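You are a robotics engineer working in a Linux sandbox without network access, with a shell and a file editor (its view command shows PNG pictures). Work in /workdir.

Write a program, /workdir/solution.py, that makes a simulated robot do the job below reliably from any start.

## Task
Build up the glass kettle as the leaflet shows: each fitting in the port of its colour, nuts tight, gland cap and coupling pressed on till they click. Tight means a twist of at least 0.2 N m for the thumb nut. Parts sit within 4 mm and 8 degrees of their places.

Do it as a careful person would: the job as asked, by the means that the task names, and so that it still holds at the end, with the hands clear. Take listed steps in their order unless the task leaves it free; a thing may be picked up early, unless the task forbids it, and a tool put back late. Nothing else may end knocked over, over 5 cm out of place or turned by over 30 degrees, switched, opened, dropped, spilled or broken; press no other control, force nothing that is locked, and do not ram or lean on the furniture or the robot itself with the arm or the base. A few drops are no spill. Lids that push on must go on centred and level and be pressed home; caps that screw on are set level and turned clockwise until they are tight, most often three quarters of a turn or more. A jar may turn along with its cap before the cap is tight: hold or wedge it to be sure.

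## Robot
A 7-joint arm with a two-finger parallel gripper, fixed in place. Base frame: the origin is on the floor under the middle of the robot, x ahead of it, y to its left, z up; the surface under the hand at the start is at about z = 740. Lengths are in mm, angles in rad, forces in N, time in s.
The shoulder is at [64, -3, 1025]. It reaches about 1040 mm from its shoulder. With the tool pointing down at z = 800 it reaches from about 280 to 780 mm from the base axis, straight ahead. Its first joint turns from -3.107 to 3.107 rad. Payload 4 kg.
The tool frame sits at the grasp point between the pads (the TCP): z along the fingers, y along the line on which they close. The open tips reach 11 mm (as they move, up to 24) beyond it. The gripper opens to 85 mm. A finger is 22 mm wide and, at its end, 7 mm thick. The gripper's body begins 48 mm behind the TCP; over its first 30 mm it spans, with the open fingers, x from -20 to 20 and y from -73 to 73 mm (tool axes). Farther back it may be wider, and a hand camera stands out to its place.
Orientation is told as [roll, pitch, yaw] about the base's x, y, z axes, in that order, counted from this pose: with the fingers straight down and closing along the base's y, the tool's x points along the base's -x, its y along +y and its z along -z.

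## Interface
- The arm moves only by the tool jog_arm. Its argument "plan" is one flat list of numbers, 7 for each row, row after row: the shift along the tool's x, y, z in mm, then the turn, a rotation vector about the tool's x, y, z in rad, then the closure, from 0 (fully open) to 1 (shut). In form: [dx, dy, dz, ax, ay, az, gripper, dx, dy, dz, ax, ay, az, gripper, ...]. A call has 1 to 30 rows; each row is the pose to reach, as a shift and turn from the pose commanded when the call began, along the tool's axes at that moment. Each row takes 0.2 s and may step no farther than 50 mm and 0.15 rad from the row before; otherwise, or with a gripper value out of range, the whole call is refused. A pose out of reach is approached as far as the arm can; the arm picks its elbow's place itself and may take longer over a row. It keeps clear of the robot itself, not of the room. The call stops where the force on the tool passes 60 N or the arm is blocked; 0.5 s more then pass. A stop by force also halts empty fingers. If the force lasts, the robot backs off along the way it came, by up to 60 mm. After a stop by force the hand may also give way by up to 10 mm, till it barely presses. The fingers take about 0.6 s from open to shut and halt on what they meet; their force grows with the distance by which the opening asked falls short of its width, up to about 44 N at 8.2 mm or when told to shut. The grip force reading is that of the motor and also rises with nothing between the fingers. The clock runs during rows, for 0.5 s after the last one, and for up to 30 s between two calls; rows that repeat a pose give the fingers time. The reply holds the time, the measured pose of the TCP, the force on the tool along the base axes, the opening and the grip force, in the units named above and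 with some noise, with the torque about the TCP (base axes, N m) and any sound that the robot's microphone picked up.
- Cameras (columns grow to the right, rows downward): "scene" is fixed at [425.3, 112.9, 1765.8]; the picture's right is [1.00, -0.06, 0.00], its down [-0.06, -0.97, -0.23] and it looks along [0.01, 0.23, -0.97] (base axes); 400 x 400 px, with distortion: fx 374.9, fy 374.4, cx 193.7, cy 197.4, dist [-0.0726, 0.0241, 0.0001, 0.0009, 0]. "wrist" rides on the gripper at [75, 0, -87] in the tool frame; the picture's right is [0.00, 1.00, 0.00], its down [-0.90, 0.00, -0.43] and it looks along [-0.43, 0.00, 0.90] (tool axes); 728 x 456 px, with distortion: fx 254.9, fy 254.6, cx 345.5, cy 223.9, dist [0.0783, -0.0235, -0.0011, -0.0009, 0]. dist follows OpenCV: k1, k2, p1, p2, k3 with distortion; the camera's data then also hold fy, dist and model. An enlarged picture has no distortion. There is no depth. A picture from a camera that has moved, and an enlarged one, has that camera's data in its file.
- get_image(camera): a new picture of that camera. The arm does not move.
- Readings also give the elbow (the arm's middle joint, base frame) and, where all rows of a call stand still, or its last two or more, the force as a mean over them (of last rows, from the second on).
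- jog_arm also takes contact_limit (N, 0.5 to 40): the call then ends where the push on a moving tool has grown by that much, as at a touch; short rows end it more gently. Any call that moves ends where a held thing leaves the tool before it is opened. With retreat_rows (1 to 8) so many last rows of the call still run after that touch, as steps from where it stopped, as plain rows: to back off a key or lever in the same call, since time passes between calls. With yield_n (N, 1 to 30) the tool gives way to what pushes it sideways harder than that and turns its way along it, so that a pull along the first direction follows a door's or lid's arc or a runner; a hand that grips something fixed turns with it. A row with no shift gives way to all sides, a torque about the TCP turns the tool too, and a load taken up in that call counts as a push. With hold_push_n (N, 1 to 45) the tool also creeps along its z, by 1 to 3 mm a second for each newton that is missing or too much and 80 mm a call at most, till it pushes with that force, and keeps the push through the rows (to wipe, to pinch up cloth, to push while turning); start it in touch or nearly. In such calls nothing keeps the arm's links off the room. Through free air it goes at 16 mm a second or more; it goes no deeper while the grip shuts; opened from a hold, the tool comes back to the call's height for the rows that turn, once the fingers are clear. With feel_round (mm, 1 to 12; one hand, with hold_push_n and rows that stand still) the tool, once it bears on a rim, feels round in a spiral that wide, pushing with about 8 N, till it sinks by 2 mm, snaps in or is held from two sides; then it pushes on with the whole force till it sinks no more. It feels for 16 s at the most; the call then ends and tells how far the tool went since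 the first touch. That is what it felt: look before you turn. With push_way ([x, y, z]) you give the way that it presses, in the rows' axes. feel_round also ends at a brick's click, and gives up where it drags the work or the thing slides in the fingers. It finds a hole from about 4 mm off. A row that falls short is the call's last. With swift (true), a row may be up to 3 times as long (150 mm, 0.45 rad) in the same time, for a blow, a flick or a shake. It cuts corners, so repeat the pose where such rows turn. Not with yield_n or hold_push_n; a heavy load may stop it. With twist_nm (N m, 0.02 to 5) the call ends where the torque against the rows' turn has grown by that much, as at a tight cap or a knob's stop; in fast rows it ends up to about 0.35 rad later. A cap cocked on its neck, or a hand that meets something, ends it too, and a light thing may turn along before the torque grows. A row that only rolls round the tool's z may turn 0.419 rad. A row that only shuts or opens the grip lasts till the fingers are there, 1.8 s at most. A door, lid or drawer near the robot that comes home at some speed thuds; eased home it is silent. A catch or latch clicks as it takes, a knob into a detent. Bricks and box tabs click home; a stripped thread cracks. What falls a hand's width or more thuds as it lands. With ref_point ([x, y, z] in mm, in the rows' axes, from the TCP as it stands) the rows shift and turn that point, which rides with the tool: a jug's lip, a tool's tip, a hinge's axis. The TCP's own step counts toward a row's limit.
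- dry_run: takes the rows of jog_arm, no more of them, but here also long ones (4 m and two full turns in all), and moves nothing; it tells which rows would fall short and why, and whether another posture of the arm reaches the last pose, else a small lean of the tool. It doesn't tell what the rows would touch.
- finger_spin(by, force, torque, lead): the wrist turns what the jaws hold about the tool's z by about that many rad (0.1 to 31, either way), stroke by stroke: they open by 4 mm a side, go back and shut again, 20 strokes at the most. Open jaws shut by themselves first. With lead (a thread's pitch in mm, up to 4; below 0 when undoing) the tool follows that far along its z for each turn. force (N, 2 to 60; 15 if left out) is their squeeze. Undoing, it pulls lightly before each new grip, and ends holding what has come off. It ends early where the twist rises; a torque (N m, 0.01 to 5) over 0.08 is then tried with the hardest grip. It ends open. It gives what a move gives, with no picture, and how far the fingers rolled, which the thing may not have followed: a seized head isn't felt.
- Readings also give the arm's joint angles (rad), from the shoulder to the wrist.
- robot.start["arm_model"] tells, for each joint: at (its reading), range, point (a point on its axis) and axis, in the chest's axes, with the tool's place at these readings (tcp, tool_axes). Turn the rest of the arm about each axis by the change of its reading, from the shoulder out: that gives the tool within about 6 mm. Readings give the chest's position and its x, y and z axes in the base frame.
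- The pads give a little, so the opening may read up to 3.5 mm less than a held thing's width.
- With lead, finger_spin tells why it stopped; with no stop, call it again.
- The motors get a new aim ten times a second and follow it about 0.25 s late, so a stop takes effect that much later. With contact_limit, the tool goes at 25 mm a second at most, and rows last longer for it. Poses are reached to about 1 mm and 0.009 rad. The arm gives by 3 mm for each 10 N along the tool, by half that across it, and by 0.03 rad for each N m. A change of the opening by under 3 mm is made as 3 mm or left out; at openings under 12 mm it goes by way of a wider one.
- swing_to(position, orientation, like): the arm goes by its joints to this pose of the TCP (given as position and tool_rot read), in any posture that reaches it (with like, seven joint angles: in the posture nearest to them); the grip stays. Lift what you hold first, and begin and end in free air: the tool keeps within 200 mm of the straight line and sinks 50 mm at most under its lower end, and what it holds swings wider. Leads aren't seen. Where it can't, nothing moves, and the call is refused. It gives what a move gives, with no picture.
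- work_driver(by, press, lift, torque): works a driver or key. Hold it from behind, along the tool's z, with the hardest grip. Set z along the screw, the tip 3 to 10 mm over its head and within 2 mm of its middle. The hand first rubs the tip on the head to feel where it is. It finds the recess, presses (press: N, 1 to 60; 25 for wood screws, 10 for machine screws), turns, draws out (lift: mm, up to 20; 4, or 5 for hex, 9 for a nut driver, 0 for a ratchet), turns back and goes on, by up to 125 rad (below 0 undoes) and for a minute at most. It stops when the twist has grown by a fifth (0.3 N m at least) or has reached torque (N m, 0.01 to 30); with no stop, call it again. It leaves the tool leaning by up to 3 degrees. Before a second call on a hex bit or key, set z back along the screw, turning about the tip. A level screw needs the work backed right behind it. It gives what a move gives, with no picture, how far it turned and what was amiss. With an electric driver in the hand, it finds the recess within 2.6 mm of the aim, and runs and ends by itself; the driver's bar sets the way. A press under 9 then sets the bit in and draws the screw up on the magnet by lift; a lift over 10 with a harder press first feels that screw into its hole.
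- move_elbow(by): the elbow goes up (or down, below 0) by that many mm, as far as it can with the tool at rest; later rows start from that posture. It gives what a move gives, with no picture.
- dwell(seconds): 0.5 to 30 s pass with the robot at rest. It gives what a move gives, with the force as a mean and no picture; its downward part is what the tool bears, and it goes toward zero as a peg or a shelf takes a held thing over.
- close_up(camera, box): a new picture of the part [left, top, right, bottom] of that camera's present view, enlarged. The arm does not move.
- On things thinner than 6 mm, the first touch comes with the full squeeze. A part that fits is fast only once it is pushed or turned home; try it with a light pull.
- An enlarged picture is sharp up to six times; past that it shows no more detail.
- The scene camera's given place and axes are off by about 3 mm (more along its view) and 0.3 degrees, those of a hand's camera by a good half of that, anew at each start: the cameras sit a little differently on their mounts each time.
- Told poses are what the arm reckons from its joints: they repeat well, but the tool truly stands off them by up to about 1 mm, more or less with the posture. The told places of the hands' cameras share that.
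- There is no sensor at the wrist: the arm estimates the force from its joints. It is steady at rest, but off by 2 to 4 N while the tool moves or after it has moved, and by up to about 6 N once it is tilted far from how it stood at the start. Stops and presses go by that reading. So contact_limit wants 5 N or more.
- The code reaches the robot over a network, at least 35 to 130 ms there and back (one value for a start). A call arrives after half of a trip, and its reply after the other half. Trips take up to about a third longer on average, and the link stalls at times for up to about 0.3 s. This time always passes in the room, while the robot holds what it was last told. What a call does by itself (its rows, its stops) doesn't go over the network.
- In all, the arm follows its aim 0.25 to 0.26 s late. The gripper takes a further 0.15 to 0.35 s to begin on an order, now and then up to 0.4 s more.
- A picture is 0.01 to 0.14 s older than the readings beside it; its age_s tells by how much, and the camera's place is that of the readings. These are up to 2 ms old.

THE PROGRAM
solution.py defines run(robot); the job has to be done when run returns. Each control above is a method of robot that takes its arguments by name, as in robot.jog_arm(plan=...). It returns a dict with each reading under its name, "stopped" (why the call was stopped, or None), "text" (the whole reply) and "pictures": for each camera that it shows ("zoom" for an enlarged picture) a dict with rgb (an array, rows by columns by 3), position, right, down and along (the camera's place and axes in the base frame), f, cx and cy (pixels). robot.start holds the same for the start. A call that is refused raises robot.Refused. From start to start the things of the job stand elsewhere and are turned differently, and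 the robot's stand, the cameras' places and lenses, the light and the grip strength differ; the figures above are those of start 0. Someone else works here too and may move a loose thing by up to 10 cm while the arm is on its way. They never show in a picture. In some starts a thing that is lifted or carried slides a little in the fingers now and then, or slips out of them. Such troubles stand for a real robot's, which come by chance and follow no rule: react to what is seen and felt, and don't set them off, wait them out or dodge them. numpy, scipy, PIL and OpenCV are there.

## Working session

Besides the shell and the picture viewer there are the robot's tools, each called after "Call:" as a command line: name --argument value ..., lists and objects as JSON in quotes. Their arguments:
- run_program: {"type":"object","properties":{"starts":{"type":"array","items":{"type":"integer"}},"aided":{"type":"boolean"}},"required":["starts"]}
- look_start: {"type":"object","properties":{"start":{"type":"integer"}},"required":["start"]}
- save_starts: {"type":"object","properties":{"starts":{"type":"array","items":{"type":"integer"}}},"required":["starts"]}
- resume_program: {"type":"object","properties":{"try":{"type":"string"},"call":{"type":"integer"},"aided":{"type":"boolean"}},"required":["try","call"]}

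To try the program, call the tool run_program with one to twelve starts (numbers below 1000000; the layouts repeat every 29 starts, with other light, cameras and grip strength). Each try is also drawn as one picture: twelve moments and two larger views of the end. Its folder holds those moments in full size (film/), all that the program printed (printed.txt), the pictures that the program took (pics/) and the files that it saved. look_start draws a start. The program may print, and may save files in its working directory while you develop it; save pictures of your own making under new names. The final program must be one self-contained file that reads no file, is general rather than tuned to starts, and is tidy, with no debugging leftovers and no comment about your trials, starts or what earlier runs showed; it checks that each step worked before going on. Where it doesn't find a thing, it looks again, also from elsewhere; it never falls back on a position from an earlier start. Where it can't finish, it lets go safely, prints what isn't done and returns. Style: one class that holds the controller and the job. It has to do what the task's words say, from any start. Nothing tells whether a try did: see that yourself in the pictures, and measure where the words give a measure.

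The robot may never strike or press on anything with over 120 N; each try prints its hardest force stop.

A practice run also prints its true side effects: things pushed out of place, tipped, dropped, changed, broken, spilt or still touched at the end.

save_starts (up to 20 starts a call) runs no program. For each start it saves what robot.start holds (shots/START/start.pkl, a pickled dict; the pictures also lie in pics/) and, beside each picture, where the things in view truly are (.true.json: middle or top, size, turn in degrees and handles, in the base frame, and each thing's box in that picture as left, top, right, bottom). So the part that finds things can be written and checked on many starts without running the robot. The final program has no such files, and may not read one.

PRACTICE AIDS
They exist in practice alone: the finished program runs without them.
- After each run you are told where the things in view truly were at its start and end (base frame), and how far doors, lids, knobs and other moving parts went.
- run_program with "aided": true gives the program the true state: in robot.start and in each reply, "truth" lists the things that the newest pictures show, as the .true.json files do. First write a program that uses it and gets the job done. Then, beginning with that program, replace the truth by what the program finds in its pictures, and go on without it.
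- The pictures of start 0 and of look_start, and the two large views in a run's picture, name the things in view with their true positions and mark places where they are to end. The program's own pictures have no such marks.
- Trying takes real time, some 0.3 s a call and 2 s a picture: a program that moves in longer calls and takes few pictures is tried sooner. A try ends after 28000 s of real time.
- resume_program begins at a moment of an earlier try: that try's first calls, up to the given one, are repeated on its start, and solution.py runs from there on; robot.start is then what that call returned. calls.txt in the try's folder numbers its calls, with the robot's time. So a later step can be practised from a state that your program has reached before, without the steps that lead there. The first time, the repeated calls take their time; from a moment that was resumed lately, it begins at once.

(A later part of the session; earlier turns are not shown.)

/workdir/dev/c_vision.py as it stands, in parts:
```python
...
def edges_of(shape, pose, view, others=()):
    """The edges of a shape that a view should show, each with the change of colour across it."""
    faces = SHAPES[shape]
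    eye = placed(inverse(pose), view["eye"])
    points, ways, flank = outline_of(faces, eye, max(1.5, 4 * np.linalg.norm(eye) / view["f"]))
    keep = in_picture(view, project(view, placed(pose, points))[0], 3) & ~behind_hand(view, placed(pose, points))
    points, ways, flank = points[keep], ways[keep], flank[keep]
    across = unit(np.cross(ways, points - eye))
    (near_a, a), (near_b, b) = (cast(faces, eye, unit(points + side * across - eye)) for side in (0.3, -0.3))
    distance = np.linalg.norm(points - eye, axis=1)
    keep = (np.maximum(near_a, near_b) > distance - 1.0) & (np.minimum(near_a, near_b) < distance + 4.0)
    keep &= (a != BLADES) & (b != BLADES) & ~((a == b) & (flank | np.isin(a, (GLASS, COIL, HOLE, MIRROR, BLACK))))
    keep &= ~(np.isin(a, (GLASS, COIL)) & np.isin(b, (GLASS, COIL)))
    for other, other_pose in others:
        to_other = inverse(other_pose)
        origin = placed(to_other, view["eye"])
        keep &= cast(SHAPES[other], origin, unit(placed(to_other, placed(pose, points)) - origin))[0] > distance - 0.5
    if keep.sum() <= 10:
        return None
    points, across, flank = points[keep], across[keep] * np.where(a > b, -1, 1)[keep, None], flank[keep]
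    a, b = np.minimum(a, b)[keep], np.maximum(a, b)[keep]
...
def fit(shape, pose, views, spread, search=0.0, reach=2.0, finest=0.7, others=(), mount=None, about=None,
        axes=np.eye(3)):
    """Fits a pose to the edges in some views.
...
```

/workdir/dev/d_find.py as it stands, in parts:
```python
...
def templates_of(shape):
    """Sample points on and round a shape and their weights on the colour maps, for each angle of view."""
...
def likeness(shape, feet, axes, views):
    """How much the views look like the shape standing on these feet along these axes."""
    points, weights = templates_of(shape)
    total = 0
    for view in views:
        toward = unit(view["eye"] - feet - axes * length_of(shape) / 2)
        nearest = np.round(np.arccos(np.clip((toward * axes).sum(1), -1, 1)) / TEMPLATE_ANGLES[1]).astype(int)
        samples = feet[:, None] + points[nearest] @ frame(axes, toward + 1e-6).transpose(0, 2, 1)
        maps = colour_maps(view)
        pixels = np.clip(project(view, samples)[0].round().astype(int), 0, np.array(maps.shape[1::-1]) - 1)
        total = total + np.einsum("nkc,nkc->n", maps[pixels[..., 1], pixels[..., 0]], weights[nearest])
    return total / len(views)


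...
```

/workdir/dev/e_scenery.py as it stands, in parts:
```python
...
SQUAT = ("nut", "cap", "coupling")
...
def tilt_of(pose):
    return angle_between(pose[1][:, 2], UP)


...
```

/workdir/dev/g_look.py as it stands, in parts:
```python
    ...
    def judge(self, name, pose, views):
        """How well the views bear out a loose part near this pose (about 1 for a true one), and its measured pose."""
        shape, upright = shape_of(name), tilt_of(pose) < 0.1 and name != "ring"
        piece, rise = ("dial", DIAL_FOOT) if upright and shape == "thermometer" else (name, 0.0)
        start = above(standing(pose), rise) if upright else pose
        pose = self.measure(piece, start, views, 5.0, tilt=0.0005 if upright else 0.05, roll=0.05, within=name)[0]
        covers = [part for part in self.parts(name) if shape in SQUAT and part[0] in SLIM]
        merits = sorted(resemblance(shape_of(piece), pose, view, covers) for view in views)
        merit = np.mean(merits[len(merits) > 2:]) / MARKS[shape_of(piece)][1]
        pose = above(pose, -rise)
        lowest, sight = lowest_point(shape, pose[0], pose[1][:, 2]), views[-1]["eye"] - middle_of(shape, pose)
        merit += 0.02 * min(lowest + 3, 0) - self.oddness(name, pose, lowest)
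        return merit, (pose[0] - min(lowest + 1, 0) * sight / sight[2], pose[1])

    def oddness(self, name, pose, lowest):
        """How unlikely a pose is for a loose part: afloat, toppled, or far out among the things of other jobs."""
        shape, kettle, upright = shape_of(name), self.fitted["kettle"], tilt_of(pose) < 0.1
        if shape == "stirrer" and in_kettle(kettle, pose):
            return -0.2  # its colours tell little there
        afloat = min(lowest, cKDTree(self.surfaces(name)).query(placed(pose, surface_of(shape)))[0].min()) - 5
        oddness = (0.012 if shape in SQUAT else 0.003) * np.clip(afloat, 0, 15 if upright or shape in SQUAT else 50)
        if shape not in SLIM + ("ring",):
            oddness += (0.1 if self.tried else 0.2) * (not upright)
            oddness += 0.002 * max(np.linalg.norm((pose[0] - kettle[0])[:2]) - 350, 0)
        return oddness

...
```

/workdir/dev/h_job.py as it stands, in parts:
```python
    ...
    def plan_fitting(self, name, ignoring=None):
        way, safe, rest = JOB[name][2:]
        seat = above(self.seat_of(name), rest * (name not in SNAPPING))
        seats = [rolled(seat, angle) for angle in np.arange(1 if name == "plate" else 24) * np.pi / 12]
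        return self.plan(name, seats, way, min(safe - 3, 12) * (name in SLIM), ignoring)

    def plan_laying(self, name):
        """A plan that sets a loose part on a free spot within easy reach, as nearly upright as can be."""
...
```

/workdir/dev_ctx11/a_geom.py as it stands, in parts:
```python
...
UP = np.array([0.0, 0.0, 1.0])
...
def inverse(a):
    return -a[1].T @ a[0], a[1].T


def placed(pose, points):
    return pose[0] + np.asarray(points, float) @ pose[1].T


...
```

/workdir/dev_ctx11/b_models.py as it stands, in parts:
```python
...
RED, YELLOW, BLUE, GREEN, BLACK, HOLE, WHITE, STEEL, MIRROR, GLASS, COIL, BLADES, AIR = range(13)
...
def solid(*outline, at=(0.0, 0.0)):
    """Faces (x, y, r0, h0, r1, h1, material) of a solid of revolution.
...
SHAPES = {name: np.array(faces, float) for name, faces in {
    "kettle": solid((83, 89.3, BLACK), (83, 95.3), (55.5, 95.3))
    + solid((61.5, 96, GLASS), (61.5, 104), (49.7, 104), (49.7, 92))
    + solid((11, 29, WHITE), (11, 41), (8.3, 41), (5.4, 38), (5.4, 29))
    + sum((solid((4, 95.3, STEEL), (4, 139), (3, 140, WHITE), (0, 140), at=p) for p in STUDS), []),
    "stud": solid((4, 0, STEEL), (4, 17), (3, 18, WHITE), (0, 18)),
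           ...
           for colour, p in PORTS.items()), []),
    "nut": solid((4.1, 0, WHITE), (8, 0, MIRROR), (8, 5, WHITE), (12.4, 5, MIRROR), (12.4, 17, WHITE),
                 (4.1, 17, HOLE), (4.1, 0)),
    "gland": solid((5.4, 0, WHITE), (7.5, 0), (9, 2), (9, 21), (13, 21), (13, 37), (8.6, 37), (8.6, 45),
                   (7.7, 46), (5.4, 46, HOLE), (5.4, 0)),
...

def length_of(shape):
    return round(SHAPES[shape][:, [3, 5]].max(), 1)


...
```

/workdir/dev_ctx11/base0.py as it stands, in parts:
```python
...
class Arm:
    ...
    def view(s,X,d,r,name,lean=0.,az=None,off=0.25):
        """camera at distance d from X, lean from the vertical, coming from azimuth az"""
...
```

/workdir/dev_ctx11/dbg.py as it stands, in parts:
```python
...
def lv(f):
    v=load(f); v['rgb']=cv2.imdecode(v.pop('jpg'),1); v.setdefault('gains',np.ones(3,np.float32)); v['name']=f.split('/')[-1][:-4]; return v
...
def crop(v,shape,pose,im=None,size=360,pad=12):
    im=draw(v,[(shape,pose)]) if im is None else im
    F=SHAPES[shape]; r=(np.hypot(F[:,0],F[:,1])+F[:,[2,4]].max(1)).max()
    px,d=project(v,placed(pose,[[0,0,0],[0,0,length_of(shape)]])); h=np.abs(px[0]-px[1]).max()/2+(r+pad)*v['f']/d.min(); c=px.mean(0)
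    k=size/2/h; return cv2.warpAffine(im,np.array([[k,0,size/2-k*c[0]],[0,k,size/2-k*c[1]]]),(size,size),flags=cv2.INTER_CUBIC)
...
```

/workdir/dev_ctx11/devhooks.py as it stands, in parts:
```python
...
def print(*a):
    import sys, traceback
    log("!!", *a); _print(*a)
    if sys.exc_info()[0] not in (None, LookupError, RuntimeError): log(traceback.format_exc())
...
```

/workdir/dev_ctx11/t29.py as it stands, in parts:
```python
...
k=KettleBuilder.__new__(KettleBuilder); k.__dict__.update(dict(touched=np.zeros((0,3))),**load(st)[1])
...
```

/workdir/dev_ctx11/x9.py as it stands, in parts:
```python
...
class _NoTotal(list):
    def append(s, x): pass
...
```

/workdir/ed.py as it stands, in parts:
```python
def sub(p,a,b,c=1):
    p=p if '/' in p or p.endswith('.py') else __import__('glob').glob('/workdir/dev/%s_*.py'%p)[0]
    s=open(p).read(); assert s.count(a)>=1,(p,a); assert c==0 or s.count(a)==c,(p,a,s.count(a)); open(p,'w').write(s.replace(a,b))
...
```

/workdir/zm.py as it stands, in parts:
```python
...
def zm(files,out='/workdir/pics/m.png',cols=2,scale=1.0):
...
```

View /workdir/pics/m.png

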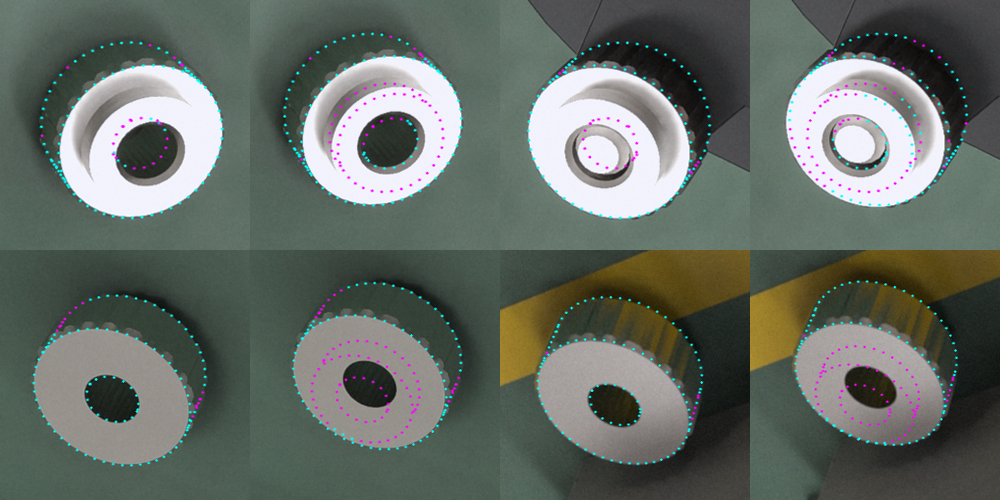

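```bash
cd /workdir && cat > dev/t44.py <<'EOF'
exec(open('/workdir/dev/dbg.py').read())
sets=[[lv(f'runs/040_start201/v{n:03d}.pkl') for n in ns] for ns in ((331,333),)]
c0=np.array([502,196,757.])
res=[]
for rc in (8.4,8.7,9.0,9.3):
  for hc in (4.5,5,5.5,6):
    for rh in (4.8,5.0,5.2,5.4):
        SHAPES['nut']=np.array(solid((rh,0,WHITE),(rc,0,MIRROR),(rc,hc,WHITE),(12.4,hc,MIRROR),(12.4,17,WHITE),(4.1,17,HOLE),(4.1,rh-4.1),(rh,0)),float)
        vs=sets[0]; p=(c0+(hc-5)*UP,np.diag([1.,-1,-1]))
        p=fit('nut',p,vs,[2,2,2,.001,.001,.001],search=3,reach=2.5,finest=1)[0]; p,s=fit('nut',p,vs,[2,2,2,.001,.001,.001],reach=1,finest=.3)
        res.append((s,rc,hc,rh,p[0][2]))
res.sort(reverse=True); print(np.array(res[:8]))
s,rc,hc,rh,z=res[0]
SHAPES['nut']=np.array(solid((rh,0,WHITE),(rc,0,MIRROR),(rc,hc,WHITE),(12.4,hc,MIRROR),(12.4,17,WHITE),(4.1,17,HOLE),(4.1,rh-4.1),(rh,0)),float)
p=fit('nut',(c0+(hc-5)*UP,np.diag([1.,-1,-1])),vs,[2,2,2,.001,.001,.001],search=3,reach=2.5,finest=.3)[0]
zm([crop(v,'nut',p,size=420,pad=0) for v in vs],cols=2,out='pics/m.png')
EOF
OMP_NUM_THREADS=1 python3 dev/t44.py; sed -n 120,200p dev/e_scenery.py
```

```text
[[  0.732   9.      4.5     5.2   756.523]
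 [  0.73    9.      5.      5.    756.833]
 [  0.729   9.      5.      5.2   756.852]
 [  0.728   9.      5.5     5.2   757.239]
 [  0.725   9.      5.5     5.    757.281]
 [  0.715   9.3     5.5     5.2   757.195]
 [  0.714   9.3     5.      5.2   756.84 ]
 [  0.71    9.3     5.      5.    756.838]]

def footings(shape, section, lean, axis, outward):
    """Places in the tool frame for the foot of a part that is held by a section, each with its drawback."""
    low, high, radius = section
    tip, slim = finger_reach(2 * radius) * UP, shape in SLIM
    corner, feet = np.array([11 * np.sign(outward[0]), 0, 0]), []
    if lean < (1.6 if slim else 0.8):
        feet += [(tip + np.sin(lean) * (10 * outward - 11 * axis) - (low + rise) * axis, 0.0)
                 for rise in (1.5, 3.5, 5.5)]
    if lean == 0 and shape not in ("ring", "plate"):  # off the pads' middle, to keep the hand from something
        feet += [(tip + aside * outward - (low + 2.5) * axis, 0.7) for aside in (-7, 7)]
    for bite in ((6, 8, 10, 14, 20) if slim else (radius - 2.7, radius + 1)) if lean > (0.3 if slim else 0.6) else ():
        line = tip - corner + bite * outward + np.arange(-40, 40)[:, None] * axis
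        middle = line[on_pads(line, 2 * radius)].mean(0)
        places = [(low + high) / 2 + rise for rise in (0, 3.5)]
        if not slim and abs(lean - np.pi / 2) > 0.1:  # the fingers just clear what the part stands on
            places.append((low + 1.0 if lean < 1 else length_of(shape) - 2.7) - (tip + corner - middle) @ axis)
        feet += [(middle - place * axis, 3 / bite - 0.15) for place in places]
    return feet


@lru_cache(maxsize=None)
def grips_of(shape):
    """Ways to hold a shape, each with its drawback, the tool's pose on it, the width and the tool's lean to it.

    A grip that hides the part from the camera or covers its foot is unfit to bring it to its seat.
    """
    grips, slim = [], shape in SLIM
    leans = np.radians((0, 15, 30, 45, 90, 135) + ((60, 75) if slim else (180,)))
    for (low, high, radius, flaw), lean, side in itertools.product(SECTIONS[shape], leans, (1, -1)):
        width, axis = 2 * radius, np.array([-side * np.sin(lean), 0, -np.cos(lean)])
        outward = np.array([side * np.cos(lean), 0, -np.sin(lean)])
        for foot, shallow in footings(shape, (low, high, radius), lean, axis, outward) if lean or side > 0 else ():
            touch = on_pads(foot + np.arange(low, high)[:, None] * axis, width).sum()
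            part = (foot + [0, 52 * (shape == "ring"), 0], frame(axis, outward))
            free = shape == "ring" or gap_between(hand_boxes(width + 1), placed(part, surface_of(shape))) > 0
            if free and touch >= (5 if slim else 3):
                drawback = flaw + shallow + 5 / min(touch, 18) + (0.4 if slim else 1.0) * lean + 0.3 * (side < 0)
                if shape == "stirrer":  # it is heavy enough to sag in the fingers
                    overhang = abs((finger_reach(width) * UP - foot) @ axis - 82)
                    drawback += overhang * np.sin(lean) * (0.01 + 0.1 * shallow)
                grips.append({"drawback": drawback, "tool": inverse(part), "width": width, "lean": lean,
                              "unfit": flaw > 1 or side < 0 and lean > 0.3 and slim})
    for side in (1, -1) if shape in SQUAT + PLUGS else ():  # by its two ends, to fetch it from beside something
        width, axis = length_of(shape), np.array([0.0, side, 0.0])
        foot = (finger_reach(width) - SECTIONS[shape][0][2] + 2.7) * UP - axis * width / 2
        grips.append({"drawback": 2.5, "tool": inverse((foot, frame(axis, -UP))), "width": width, "lean": np.pi / 2,
                      "unfit": True})
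    return grips


def resting_pose(shape, middle, direction, stance):
    """How a part rests on the bench: upright (1), upside down (-1) or lying (0) with its top towards a direction."""
    axes = stance * UP[None] if stance else unit(heading(direction) + np.linspace(-0.3, 0.3, 61)[:, None] * UP)
    feet = np.r_[middle[:2], TABLE_Z] - axes * length_of(shape) / 2
    lowest = lowest_point(shape, feet, axes)
    return feet[lowest.argmax()] - lowest.max() * UP, frame(axes[lowest.argmax()], UP + heading(direction) / 9)


def standing(pose):
    """The pose set exactly upright."""
    return pose[0], frame(UP, pose[1][:, 0])


def tilt_of(pose):
    return angle_between(pose[1][:, 2], UP)


def above(pose, height):
    return pose[0] + height * UP, pose[1]


def rolled(pose, angle):
    return pose[0], pose[1] @ turn(UP * angle)
```

View /workdir/pics/m.png

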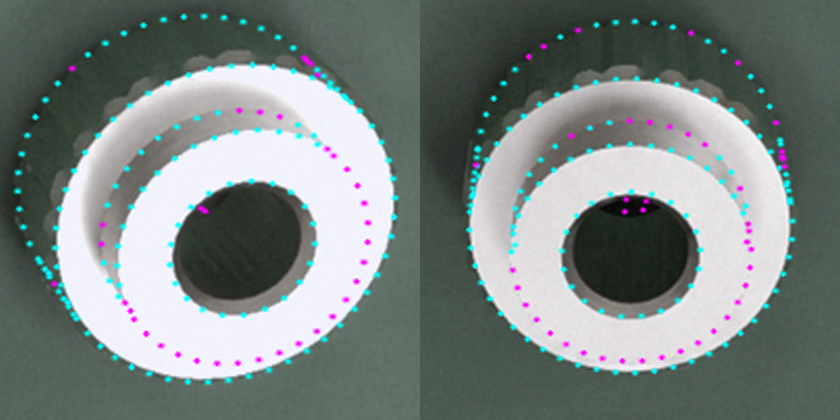

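```bash
cd /workdir && cp -r dev dev_ctx12 && cat > /tmp/e.py <<'EOF'
exec(open('/workdir/ed.py').read())
sub('b','''    "nut": solid((4.1, 0, WHITE), (8, 0, MIRROR), (8, 5, WHITE), (12.4, 5, MIRROR), (12.4, 17, WHITE),
                 (4.1, 17, HOLE), (4.1, 0)),
''','''    "nut": solid((5.1, 0, WHITE), (9, 0, MIRROR), (9, 5, WHITE), (12.4, 5, MIRROR), (12.4, 17, WHITE),
                 (4.1, 17, HOLE), (4.1, 1), (5.1, 0)),
    "toppled nut": solid((5.1, 0, MIRROR), (9, 0, STEEL), (9, 5, MIRROR), (12.4, 5, STEEL), (12.4, 17, MIRROR),
                         (4.1, 17), (4.1, 1), (5.1, 0)),
''')
sub('b','''def length_of(shape):''','''def look_of(shape, axis):
    """The model whose colours a shape shows along an axis: what of a nut faces up mirrors the bright ceiling."""
    return "toppled nut" if shape == "nut" and abs(axis[2]) < 0.6 else shape


def length_of(shape):''')
sub('c','''    faces = SHAPES[shape]
    eye = placed(inverse(pose), view["eye"])''','''    faces = SHAPES[look_of(shape, pose[1][:, 2])]
    eye = placed(inverse(pose), view["eye"])''')
sub('d','''    points, weights = templates_of(shape)''','''    points, weights = templates_of(look_of(shape, axes[0]))''')
sub('g','''merit += 0.02 * min(lowest + 3, 0)''','''merit += (0.08 if shape in SQUAT else 0.02) * min(lowest + 3, 0)''')
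EOF
python3 /tmp/e.py; export OMP_NUM_THREADS=1; python3 dev/t43.py & python3 dev/t29.py 040_start199 nut_1 276 283 288 295; wait
```

```text
  judged 0.83 [552. 305. 754.] 93
  judged 0.22 [759. 332. 754.] 113
  judged 0.24 [500. 534. 908.] 0
  judged 0.0 [483. 402. 761.] 74
  judged 0.24 [747. 372. 774.] 0
  judged 0.11 [748. 372. 780.] 176
  judged 0.0 [486. 402. 784.] 0
  judged 0.15 [717. 373. 753.] 106
  judged 0.14 [698. 388. 839.] 0
040_start199 kettle [444. 337. 740.] (array([552., 305., 754.]), np.float64(92.95517849172715)) 4.846551418304443
None
None
None
040_start201 (331, 333) INV 0.80 sup 0.68 like 0.78 z 743.2 | 0.95 sup 0.75 like 0.80 z 748.4
040_start201 (362, 364) INV 0.85 sup 0.82 like 0.58 z 865.4 | 0.77 sup 0.73 like 0.56 z 870.6
040_start201 (395, 397) INV 0.90 sup 0.81 like 0.62 z 865.4 | 0.79 sup 0.79 like 0.55 z 870.7
040_start201 (426, 428) INV 0.76 sup 0.83 like 0.41 z 865.2 | 0.68 sup 0.68 like 0.47 z 870.4
040_start201 (457, 459) INV 0.86 sup 0.83 like 0.57 z 865.1 | 0.75 sup 0.77 like 0.51 z 870.3
039_start209 (300, 302) up  1.23 sup 0.89 like 0.95 z 748.1 | 0.68 sup 0.48 like 0.70 z 752.9
039_start213 (321, 323) up  0.85 sup 0.91 like 0.34 z 746.4 | 0.33 sup 0.50 like 0.12 z 751.2
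039_start213 (358, 360) up  0.96 sup 0.90 like 0.54 z 748.2 | 0.44 sup 0.35 like 0.40 z 752.6
039_start213 (395, 397) up  0.95 sup 0.88 like 0.55 z 747.7 | 0.50 sup 0.46 like 0.44 z 752.5
039_start213 (428, 430) up  0.96 sup 0.91 like 0.53 z 748.3 | 0.44 sup 0.39 like 0.39 z 753.3
039_start213 (463, 465) up  0.90 sup 0.90 like 0.41 z 747.7 | 0.32 sup 0.49 like 0.11 z 752.5
```

```bash
cd /workdir && cat > /tmp/e.py <<'EOF'
exec(open('/workdir/ed.py').read())
sub('c','''    keep &= (a != BLADES) & (b != BLADES) & ~((a == b) & (flank | np.isin(a, (GLASS, COIL, HOLE, MIRROR, BLACK))))
''','''    faint = flank | np.isin(a, (GLASS, COIL, HOLE, MIRROR, BLACK)) | (shape == "nut")
    keep &= (a != BLADES) & (b != BLADES) & ~((a == b) & faint)
''')
sub('g','''(0.1 if self.tried else 0.2) * (not upright)''','''(0.1 * (shape != "nut") if self.tried else 0.2) * (not upright)''')
EOF
python3 /tmp/e.py; cat >> dev/t29.py <<'EOF'
    k.leeway=0.; k.moved=[]; k.tried=[]
    for step in range(4):
        pl=k.plan_fitting(name)
        if pl: print('FIT',round(pl['cost'],2),'lean',np.degrees(np.arccos(-pl['on'][1][2,2])).round()); break
        t=time.time(); pl=k.plan_laying(name)
        print('LAY',pl and (round(pl['cost'],2),'lean',np.degrees(np.arccos(-pl['on'][1][2,2])).round(),'w',pl['width'],pl['goal'][0].round(),np.degrees(tilt_of(pl['goal'])).round()),time.time()-t)
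        if not pl: k.leeway+=3; continue
        k.loose[name]=pl['goal']
EOF
export OMP_NUM_THREADS=1; python3 dev/t43.py & python3 dev/t29.py 040_start199 nut_1 276 283 288 295 | grep -v "judged 0.[0-2]"; wait; ls runs/040_start201/v3[0-3]* runs/031_start116/ | head -50 | tr '\n' ' '
```

```text
  judged 0.94 [552. 306. 754.] 93
  judged 0.32 [759. 332. 754.] 113
040_start199 kettle [444. 337. 740.] (array([552., 306., 754.]), np.float64(93.23199039012886)) 2.7613511085510254
None
None
None
LAY (np.float64(3.08), 'lean', np.float64(90.0), 'w', np.float64(17.0), array([683., 113., 752.]), np.float64(90.0)) 1.9754314422607422
FIT 3.27 lean 45.0
040_start201 (331, 333) INV 0.80 sup 0.68 like 0.78 z 743.2 | 1.08 sup 0.81 like 0.80 z 748.4
040_start201 (362, 364) INV 0.85 sup 0.82 like 0.58 z 865.4 | 0.90 sup 0.78 like 0.56 z 870.6
040_start201 (395, 397) INV 0.90 sup 0.81 like 0.62 z 865.4 | 0.93 sup 0.85 like 0.55 z 870.7
040_start201 (426, 428) INV 0.76 sup 0.83 like 0.41 z 865.2 | 0.82 sup 0.73 like 0.48 z 870.4
040_start201 (457, 459) INV 0.86 sup 0.83 like 0.57 z 865.1 | 0.89 sup 0.82 like 0.51 z 870.3
039_start209 (300, 302) up  1.23 sup 0.89 like 0.95 z 748.1 | 0.79 sup 0.50 like 0.70 z 752.9
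039_start213 (321, 323) up  0.85 sup 0.91 like 0.34 z 746.4 | 0.49 sup 0.58 like 0.12 z 751.2
039_start213 (358, 360) up  0.96 sup 0.90 like 0.54 z 748.2 | 0.55 sup 0.34 like 0.39 z 752.6
039_start213 (395, 397) up  0.95 sup 0.88 like 0.55 z 747.7 | 0.64 sup 0.52 like 0.44 z 752.5
039_start213 (428, 430) up  0.96 sup 0.91 like 0.53 z 748.3 | 0.55 sup 0.40 like 0.39 z 753.3
039_start213 (463, 465) up  0.90 sup 0.90 like 0.41 z 747.7 | 0.49 sup 0.57 like 0.11 z 752.4
runs/040_start201/v301.pkl runs/040_start201/v303.pkl runs/040_start201/v310.pkl runs/040_start201/v315.pkl runs/040_start201/v320.pkl runs/040_start201/v327.pkl runs/040_start201/v331.pkl runs/040_start201/v333.pkl  runs/031_start116/: calls.txt film film.png fit1002_pocket.pkl fit1025_pocket.pkl fit1038_plate.pkl fit1042_pocket.pkl fit1056_pocket.pkl fit1064_thermometer.pkl fit1077_pocket.pkl fit1082_thermometer.pkl fit1097_thermometer.pkl fit1105_funnel.pkl fit113_ring.pkl fit1145_funnel.pkl fit1158_plate.pkl fit1163_funnel.pkl fit1178_funnel.pkl fit1184_stopper.pkl fit1224_stopper.pkl fit123_ring.pkl fit1242_stopper.pkl fit1252_stopper.pkl fit1254_funnel.pkl fit125_kettle.pkl fit1268_stopper.pkl fit1278_condenser.pkl fit1324_condenser.pkl fit1338_plate.pkl fit1352_plate.pkl fit1373_condenser.pkl fit1387_plate.pkl fit138_ring.pkl fit1392_condenser.pkl fit1406_condenser.pkl fit1412_nozzle.pkl fit1428_nozzle.pkl fit146_stirrer.pkl fit192_stirrer.pkl fit205_kettle.pkl 
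```

```bash
cd /workdir && G="PLAN stirrer|CHECK|!!|HELD|SEAT|STOP|stop|push|feel" W=170 ./V 040_start200 "CHECK ring" 60; ls runs/040_start199/state* runs/040_start201/state* runs/040_start200/state* | tr '\n' ' '; cat dev/x5.py; grep -n "slipped" runs/040_start199/log.txt runs/040_start201/log.txt
```

```text
CHECK ring 0.21
PLAN stirrer None cpu 2.4 
PLAN stirrer cost 2.84 on [-3.1 14.16 64.5 ] lean 90 pickz -0.90 open 32 rel 32 short 0 cpu 2.3 
PLAN stirrer cost 2.19 on [ -4.45 14.43 107.54] lean 45 pickz -0.62 open 32 rel 32 short 0 cpu 5.1 
HELD 178 stirrer [ 2.9 -0.35 5.78] [ 0.03 -6.53 -0.02] support 0.63 cpu 3.9 was 
CHECK stirrer None
CHECK stirrer None
!! Trying again: the stirrer doesn't sit in its place.
PLAN stirrer cost 0.45 on [ 0. 0. 170.] lean 0 pickz -1.00 open 32 rel 32 short 0 cpu 4.1 
!! Trying again: the stirrer isn't where it was.
CHECK stirrer None
PLAN stirrer cost 0.56 on [ 0. 0. 170.] lean 0 pickz -0.92 open 32 rel 32 short 0 cpu 4.3 
!! Trying again: the stirrer isn't where it was.
PLAN stirrer None cpu 0.7 
PLAN stirrer None cpu 0.7 leeway 3
PLAN stirrer None cpu 2.7 leeway 3
PLAN stirrer None cpu 2.7 leeway 3
PLAN stirrer None cpu 0.7 leeway 6
PLAN stirrer None cpu 2.7 leeway 6
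PLAN stirrer None cpu 2.8 leeway 6
PLAN stirrer None cpu 0.7 leeway 9
PLAN stirrer None cpu 2.9 leeway 9
PLAN stirrer None cpu 2.9 leeway 9
PLAN stirrer None cpu 0.8 leeway 12
PLAN stirrer None cpu 3.0 leeway 12
PLAN stirrer None cpu 3.1 leeway 12
PLAN stirrer None cpu 0.8 leeway 15
PLAN stirrer None cpu 3.4 leeway 15
PLAN stirrer None cpu 3.4 leeway 15
PLAN stirrer None cpu 0.7 leeway 18
PLAN stirrer None cpu 3.8 leeway 18
PLAN stirrer None cpu 3.7 leeway 18
!! Trying again: there is no way to take the stirrer.
PLAN stirrer None cpu 0.5 
PLAN stirrer None cpu 0.5 leeway 3
PLAN stirrer None cpu 2.4 leeway 3
PLAN stirrer None cpu 2.3 leeway 3
PLAN stirrer None cpu 0.5 leeway 6
PLAN stirrer None cpu 2.3 leeway 6
PLAN stirrer None cpu 2.3 leeway 6
PLAN stirrer None cpu 0.5 leeway 9
PLAN stirrer cost 4.54 on [-9.15 12.01 92.46] lean 135 pickz -0.84 open 32 rel 32 short 0 cpu 2.6 leeway 9
!! Trying again: the stirrer isn't where it was.
PLAN stirrer None cpu 0.3 leeway 9
PLAN stirrer None cpu 3.1 leeway 9
PLAN stirrer None cpu 3.0 leeway 9
PLAN stirrer None cpu 0.3 leeway 12
PLAN stirrer None cpu 3.6 leeway 12
PLAN stirrer None cpu 3.4 leeway 12
PLAN stirrer None cpu 0.3 leeway 15
PLAN stirrer None cpu 3.8 leeway 15
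PLAN stirrer None cpu 3.8 leeway 15
PLAN stirrer None cpu 0.3 leeway 18
PLAN stirrer cost 4.61 on [-12.74 -8.1 92.46] lean 135 pickz -0.65 open 32 rel 32 short 0 cpu 4.7 leeway 18
!! Trying again: the stirrer isn't where it was.
PLAN stirrer None cpu 0.2 leeway 18
PLAN stirrer cost 8.63 on [-18.77 3.53 92.46] lean 135 pickz -0.53 open 32 rel 32 short 0 cpu 4.3 leeway 18
!! Trying again: the stirrer isn't where it was.
!! DEV LIMIT
runs/040_start199/state_103_survey.pkl runs/040_start199/state_133_ring.pkl runs/040_start199/state_175_stirrer.pkl runs/040_start199/state_257_plate.pkl runs/040_start199/state_375_survey.pkl runs/040_start199/state_487_survey.pkl runs/040_start199/state_593_survey.pkl runs/040_start199/state_699_survey.pkl runs/040_start199/state_805_survey.pkl runs/040_start199/state_913_survey.pkl runs/040_start200/state_105_survey.pkl runs/040_start200/state_136_ring.pkl runs/040_start200/state_336_survey.pkl runs/040_start201/state_103_survey.pkl runs/040_start201/state_152_ring.pkl runs/040_start201/state_198_stirrer.pkl runs/040_start201/state_233_plate.pkl runs/040_start201/state_262_nut1.pkl 
def run(robot):
    k = begin(robot)
    if _STATE is not None:
        k.find_kettle = k.survey = lambda: k.__dict__.pop("survey" if "find_kettle" not in k.__dict__ else "find_kettle")
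        done, complete, tighten = set(k.fitted), k.complete, k.tighten_nuts
        KettleBuilder.complete = lambda s, name: None if name in done else complete(name)
        if "gland" in done or k.fitted.get("nut 3", (UP * 1e4,))[0][2] < k.seat_of("nut 3")[0][2] + 2: KettleBuilder.tighten_nuts = lambda s: None
    try:
        k.build()
    except _Stop:
        log("!! DEV LIMIT")
    except Exception:
        import traceback; log(traceback.format_exc())
    import resource; log("END clock", k.robot.clock, "cpu", time.process_time(), "mem", resource.getrusage(resource.RUSAGE_SELF).ru_maxrss // 1000)
runs/040_start199/log.txt:239:!! Trying again: the plate slipped out of the fingers.
runs/040_start199/log.txt:350:!! Trying again: the nut 1 slipped out of the fingers.
runs/040_start201/log.txt:358:!! Trying again: the nut 2 slipped out of the fingers.
runs/040_start201/log.txt:645:!! Trying again: the nut 2 slipped out of the fingers.
```

```bash
cd /workdir && awk '/PLAN stirrer cost 2.19/{f=1} f' runs/040_start200/log.txt | head -75 | cut -c1-190 | sed -E 's/ +/ /g'
```

```text
PLAN stirrer cost 2.19 on [ -4.45 14.43 107.54] lean 45 pickz -0.62 open 32 rel 32 short 0 cpu 5.1 
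PLAN coupling cost 1.80 on [-6.23 -3.2 29.76] lean 0 pickz -1.00 open 44 rel 44 short 0 cpu 3.4 
PLAN nut 3 cost 0.80 on [ 0. 0. 27.57] lean 0 pickz -1.00 open 47 rel 47 short 0 cpu 1.4 
PLAN cap cost 0.87 on [ 0. 0. 25.53] lean 0 pickz -1.00 open 48 rel 48 short 0 cpu 1.4 
PLAN thermometer cost 1.64 on [ 0.55 -13.37 90.5 ] lean 90 pickz -0.99 open 56 rel 56 short 0 cpu 1.1 
 #158 t235 r558 jog_a 1 p [390.2, 120.0, 844.3] [0.003, 0.108, 2.047] f [0.9, 0.8, -0.1] tz 0.13 w 31.7 0.1 q3 0.0 
 #159 t239 r560 swing 0 p [310.6, 124.4, 872.4] [0.142, 0.89, 2.145] f [1.1, 0.0, 0.4] tz 0.0 w 31.7 0.0 q3 0.0 
 #160 t240 r561 jog_a 2 p [310.9, 123.2, 873.5] [0.142, 0.89, 2.145] f [0.7, -0.5, -0.2] tz -0.01 w 31.7 0.0 q3 0.0 
 #161 pic [34, 173, 483, 455]
 #162 t242 r563 jog_a 7 p [438.7, 132.9, 873.5] [0.134, 0.897, 2.145] f [2.1, 0.1, 0.5] tz -0.18 w 31.7 0.2 q3 0.1 
 #163 pic [136, 142, 646, 456]
 #164 t244 r564 jog_a 5 p [372.3, 155.4, 832.9] [0.135, 0.885, 2.147] f [0.4, 0.0, 0.0] tz -0.03 w 31.7 0.0 q3 0.1 
 #165 pic [79, 137, 598, 456]
MEASURE 165 stirrer d [-0.11 -1.04 -0.82] tilt 0.9 rel [ 131.64 -214.2 23.27] tiltabs 97.1 support 0.62 
JUDGE stirrer [161, 163, 165] [381. 137. 754.] tilt 97 merit 0.98
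MEASURE 165 stirrer d [ 4.74 -11.24 -17.15] tilt 0.8 rel [ 142.62 -218.58 7.83] tiltabs 96.4 support 0.77 
JUDGE stirrer [165] [385. 130. 754.] tilt 96 merit 0.89
 #166 t245 r566 jog_a 1 p [374.3, 154.6, 806.6] [0.135, 0.906, 2.136] f [0.7, -0.4, 0.5] tz 0.13 w 31.7 0.1 q3 0.1 
 #167 t247 r567 jog_a 7 {'contact_limit': 7.0} p [373.3, 154.7, 775.1] [0.136, 0.907, 2.137] f [0.9, -0.7, -0.2] tz 0.01 w 31.7 0.1 q3 0.1 
 #168 t248 r568 jog_a 4 {'contact_limit': 7.0} p [373.5, 154.9, 767.8] [0.148, 0.904, 2.145] f [0.8, 1.7, 0.1] tz -0.12 w 31.7 0.0 q3 0.1 
 #169 t250 r569 jog_a 1 p [373.6, 154.9, 767.6] [0.148, 0.902, 2.147] f [1.0, 1.7, 0.1] tz -0.13 w 9.9 44.1 q3 0.1 
 #170 t251 r571 jog_a 5 p [373.6, 155.0, 807.6] [0.154, 0.905, 2.15] f [0.5, 0.1, -2.0] tz -0.08 w 9.9 44.0 q3 0.1 
 #171 t254 r574 jog_a 7 p [371.9, 155.1, 1087.8] [0.148, 0.906, 2.149] f [-0.2, 1.0, -0.7] tz -0.18 w 9.9 43.9 q3 0.1 
 #172 t259 r580 swing 0 p [550.6, 305.2, 1087.3] [0.0, -0.784, 1.833] f [0.2, 1.2, -2.2] tz 0.08 w 9.9 43.7 q3 -0.0 
 #173 t260 r581 jog_a 3 p [550.4, 306.4, 1031.5] [0.009, -0.793, 1.838] f [1.2, -0.1, -0.6] tz 0.28 w 9.9 44.1 q3 -0.0 
 #174 pic [210, 0, 673, 284]
 #175 pic [0, 0, 371, 233]
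 #176 pic [0, 223, 371, 456]
 #177 pic [357, 0, 728, 233]
 #178 pic [357, 223, 728, 456]
HELD 178 stirrer [ 2.9 -0.35 5.78] [ 0.03 -6.53 -0.02] support 0.63 cpu 3.9 was 
 #179 t266 r593 jog_a 5 p [482.7, 287.0, 998.8] [0.005, -0.672, 1.831] f [1.6, 1.6, -2.0] tz 0.23 w 9.9 44.0 q3 -0.0 
 #180 pic [119, 0, 570, 277]
MEASURE 180 kettle d [ 0.89 0.61 -0.33] tilt 0.0 rel [ 0.2 1.06 -0.32] tiltabs 0.2 support 0.74 
 #181 t268 r595 jog_a 1 p [483.9, 287.3, 982.7] [0.0, -0.681, 1.841] f [1.6, -0.6, -1.1] tz 0.33 w 9.9 44.6 q3 -0.0 
 #182 t269 r596 jog_a 4 {'contact_limit': 7.0} p [483.6, 287.6, 973.7] [0.002, -0.67, 1.841] f [0.6, 0.4, -2.0] tz 0.23 w 9.9 44.5 q3 -0.0 
 #183 t270 r598 jog_a 4 {'contact_limit': 7.0} p [483.9, 287.7, 965.2] [0.002, -0.668, 1.832] f [-0.5, 0.8, -0.3] tz 0.07 w 9.9 43.9 q3 -0.0 
 #184 t272 r599 jog_a 5 {'contact_limit': 7.0} p [483.5, 287.4, 954.2] [-0.002, -0.677, 1.843] f [1.1, 2.0, -1.2] tz 0.17 w 9.9 43.8 q3 -0.0 
 #185 t276 r602 jog_a 14 {'contact_limit': 7.0} p [482.9, 287.8, 890.0] [0.0, -0.677, 1.836] f [0.9, 1.1, 1.1] tz 0.28 w 9.9 43.8 q3 -0.0 stopped in row 14: TOUCH 
 #186 t277 r604 jog_a 2 {'contact_limit': 7.0} p [483.6, 287.4, 889.8] [0.005, -0.682, 1.834] f [-0.4, 1.0, 6.3] tz 0.26 w 9.9 43.7 q3 -0.0 
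 #187 t278 r605 jog_a 3 {'contact_limit': 7.0} p [483.5, 287.5, 889.7] [0.002, -0.684, 1.838] f [0.7, 0.8, 1.2] tz 0.16 w 9.9 43.7 q3 -0.0 stopped in row 2: TOUCH 
 #188 t279 r607 jog_a 2 p [482.5, 291.2, 893.8] [0.005, -0.674, 1.836] f [1.7, -0.6, -0.5] tz 0.25 w 9.9 44.2 q3 -0.0 
 #189 t280 r608 jog_a 3 {'contact_limit': 7.0} p [482.9, 291.1, 889.5] [0.004, -0.676, 1.836] f [1.0, 0.4, 1.5] tz 0.23 w 9.9 43.5 q3 -0.0 stopped in row 3: TOUCH 
 #190 t281 r610 jog_a 2 {'contact_limit': 7.0} p [481.9, 291.3, 889.3] [-0.005, -0.674, 1.843] f [0.0, -0.2, 6.7] tz 0.21 w 9.9 44.0 q3 -0.0 
 #191 t283 r612 jog_a 6 {'contact_limit': 7.0} p [481.9, 292.2, 889.3] [-0.005, -0.677, 1.845] f [0.8, 0.5, 0.5] tz 0.15 w 9.9 43.3 q3 -0.0 stopped in row 4: TOUCH 
 #192 t284 r613 jog_a 2 p [484.4, 283.0, 893.5] [-0.002, -0.672, 1.841] f [1.5, 1.0, -1.4] tz 0.21 w 9.9 43.8 q3 -0.0 
 #193 t285 r614 jog_a 3 {'contact_limit': 7.0} p [484.4, 283.4, 886.3] [-0.002, -0.67, 1.841] f [0.4, 0.2, 0.0] tz 0.19 w 9.9 43.7 q3 -0.0 
 #194 t286 r617 jog_a 5 {'contact_limit': 7.0} p [483.8, 282.8, 876.0] [0.009, -0.677, 1.836] f [0.4, 0.4, -0.3] tz 0.42 w 9.9 43.3 q3 -0.0 
INSERT stirrer True [-0.56 -4.64 -4.93]
 #195 t288 r618 jog_a 1 p [483.8, 282.9, 876.2] [0.007, -0.677, 1.827] f [1.0, 0.5, -0.4] tz 0.4 w 31.9 0.0 q3 -0.0 
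 #196 t289 r619 jog_a 4 p [489.6, 262.1, 903.2] [0.009, -0.677, 1.827] f [2.4, 1.3, 0.4] tz 0.3 w 31.9 0.0 q3 -0.0 
 #197 t290 r620 jog_a 3 p [489.8, 261.2, 1008.0] [0.002, -0.678, 1.836] f [1.0, 0.7, -0.7] tz 0.08 w 31.9 0.1 q3 -0.0 
 #198 t294 r622 swing 0 p [439.5, 359.9, 1074.7] [-0.002, 0.0, -2.517] f [0.7, 0.7, -0.9] tz 0.09 w 31.9 0.0 q3 -0.0 
 #199 t295 r623 jog_a 2 p [439.0, 359.3, 1075.0] [-0.002, 0.0, -2.518] f [-0.1, 0.6, -1.5] tz 0.11 w 31.9 0.0 q3 -0.0 
 #200 pic [353, 145, 479, 224]
 #201 t297 r624 jog_a 5 p [480.4, 302.8, 1035.4] [0.002, -0.002, -2.519] f [0.2, 1.1, 1.0] tz 0.1 w 31.9 0.1 q3 -0.0 
 #202 pic [269, 151, 421, 246]
MEASURE 202 shaft d [-9.7 -6.29 0.08] tilt 0.0 rel [ -2.47 -11.29 191.04] tiltabs 0.2 support 0.08 
CHECK stirrer None
 #203 t299 r626 jog_a 5 p [520.3, 245.6, 1036.3] [0.003, 0.0, -2.517] f [-0.3, 0.3, -2.2] tz 0.02 w 31.9 0.0 q3 -0.0 
 #204 pic [50, 21, 509, 309]
 #205 t300 r628 jog_a 5 p [479.9, 303.1, 996.0] [-0.003, 0.002, -2.515] f [0.2, 0.5, -1.0] tz 0.08 w 31.9 0.1 q3 -0.0 
 #206 pic [85, 10, 608, 338]
 #207 t306 r639 jog_a 5 p [520.4, 245.2, 1036.3] [0.002, 0.002, -2.517] f [0.7, 0.6, -1.3] tz -0.07 w 31.9 0.0 q3 0.0 
 #208 pic [131, 77, 428, 264]
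 #209 t308 r640 jog_a 5 p [479.3, 302.0, 995.5] [0.003, 0.0, -2.517] f [1.7, 0.6, -1.4] tz -0.1 w 31.9 0.0 q3 -0.0 
 #210 pic [174, 73, 515, 286]
FOLLOW [478.61 302.07 740. ]
 #211 t310 r644 jog_a 6 p [438.2, 359.8, 1075.8] [-0.001, -0.003, -2.517] f [0.8, -0.4, -1.2] tz -0.12 w 31.9 0.0 q3 -0.0 
 #212 pic [353, 145, 479, 224]
 #213 t312 r645 jog_a 5 p [479.3, 301.8, 1034.6] [-0.002, 0.0, -2.518] f [-0.3, 1.2, -1.2] tz -0.05 w 31.9 0.0 q3 -0.0 
 #214 pic [269, 151, 421, 247]
MEASURE 214 shaft d [-8.97 -5.91 0.08] tilt 0.0 rel [ -2.22 -10.51 191.04] tiltabs 0.2 support 0.08 
CHECK stirrer None
!! Trying again: the stirrer doesn't sit in its place.
```

```bash
cd /workdir && cat dev/show.py | head -30; ls runs/040_start200/ | grep -E "^(v|fit)(1[7-9]|2[0-6])" | tr '\n' ' '; python3 dev/show.py 040_start200 178 180_ 206_ 210_
```

```text
exec(open('/workdir/dev/dbg.py').read())
# show.py RUN NNN (plain view) | NNN_ (fit overlay on last view) | NNN+ (overlay on all its views); optional shape after _ or +
import re
run=glob.glob(f'/workdir/runs/{sys.argv[1]}')[0]; ims=[]
for a in sys.argv[2:]:
    n,k,sh=re.match(r'(\d+)([_+]?)(.*)',a).groups(); n=int(n)
    if not k: v=lv(f'{run}/v{n:03d}.pkl'); im=u8(v); cv2.putText(im,a,(4,18),0,.6,(255,255,0),1); ims.append(im); continue
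    for f in sorted(glob.glob(f'{run}/fit{n:03d}_{sh}*.pkl')):
        shape,pose,ns=load(f)
        for m in ns[-1:] if k=='_' else ns:
            im=draw(lv(f'{run}/v{m:03d}.pkl'),[(shape,pose)]); cv2.putText(im,f'{m} {shape}',(4,18),0,.6,(255,255,0),1); ims.append(im)
zm(ims,cols=2 if len(ims)<5 else 3,scale=.9 if len(ims)<5 else .62)
fit178_stirrer.pkl fit180_kettle.pkl fit202_shaft.pkl fit214_shaft.pkl fit222_stirrer.pkl fit228_shaft.pkl v174.pkl v178.pkl v180.pkl v200.pkl v202.pkl v204.pkl v206.pkl v208.pkl v210.pkl v212.pkl v214.pkl v218.pkl v220.pkl v222.pkl v226.pkl v228.pkl v233.pkl v240.pkl v245.pkl v252.pkl v259.pkl v260.pkl v267.pkl v268.pkl 
```

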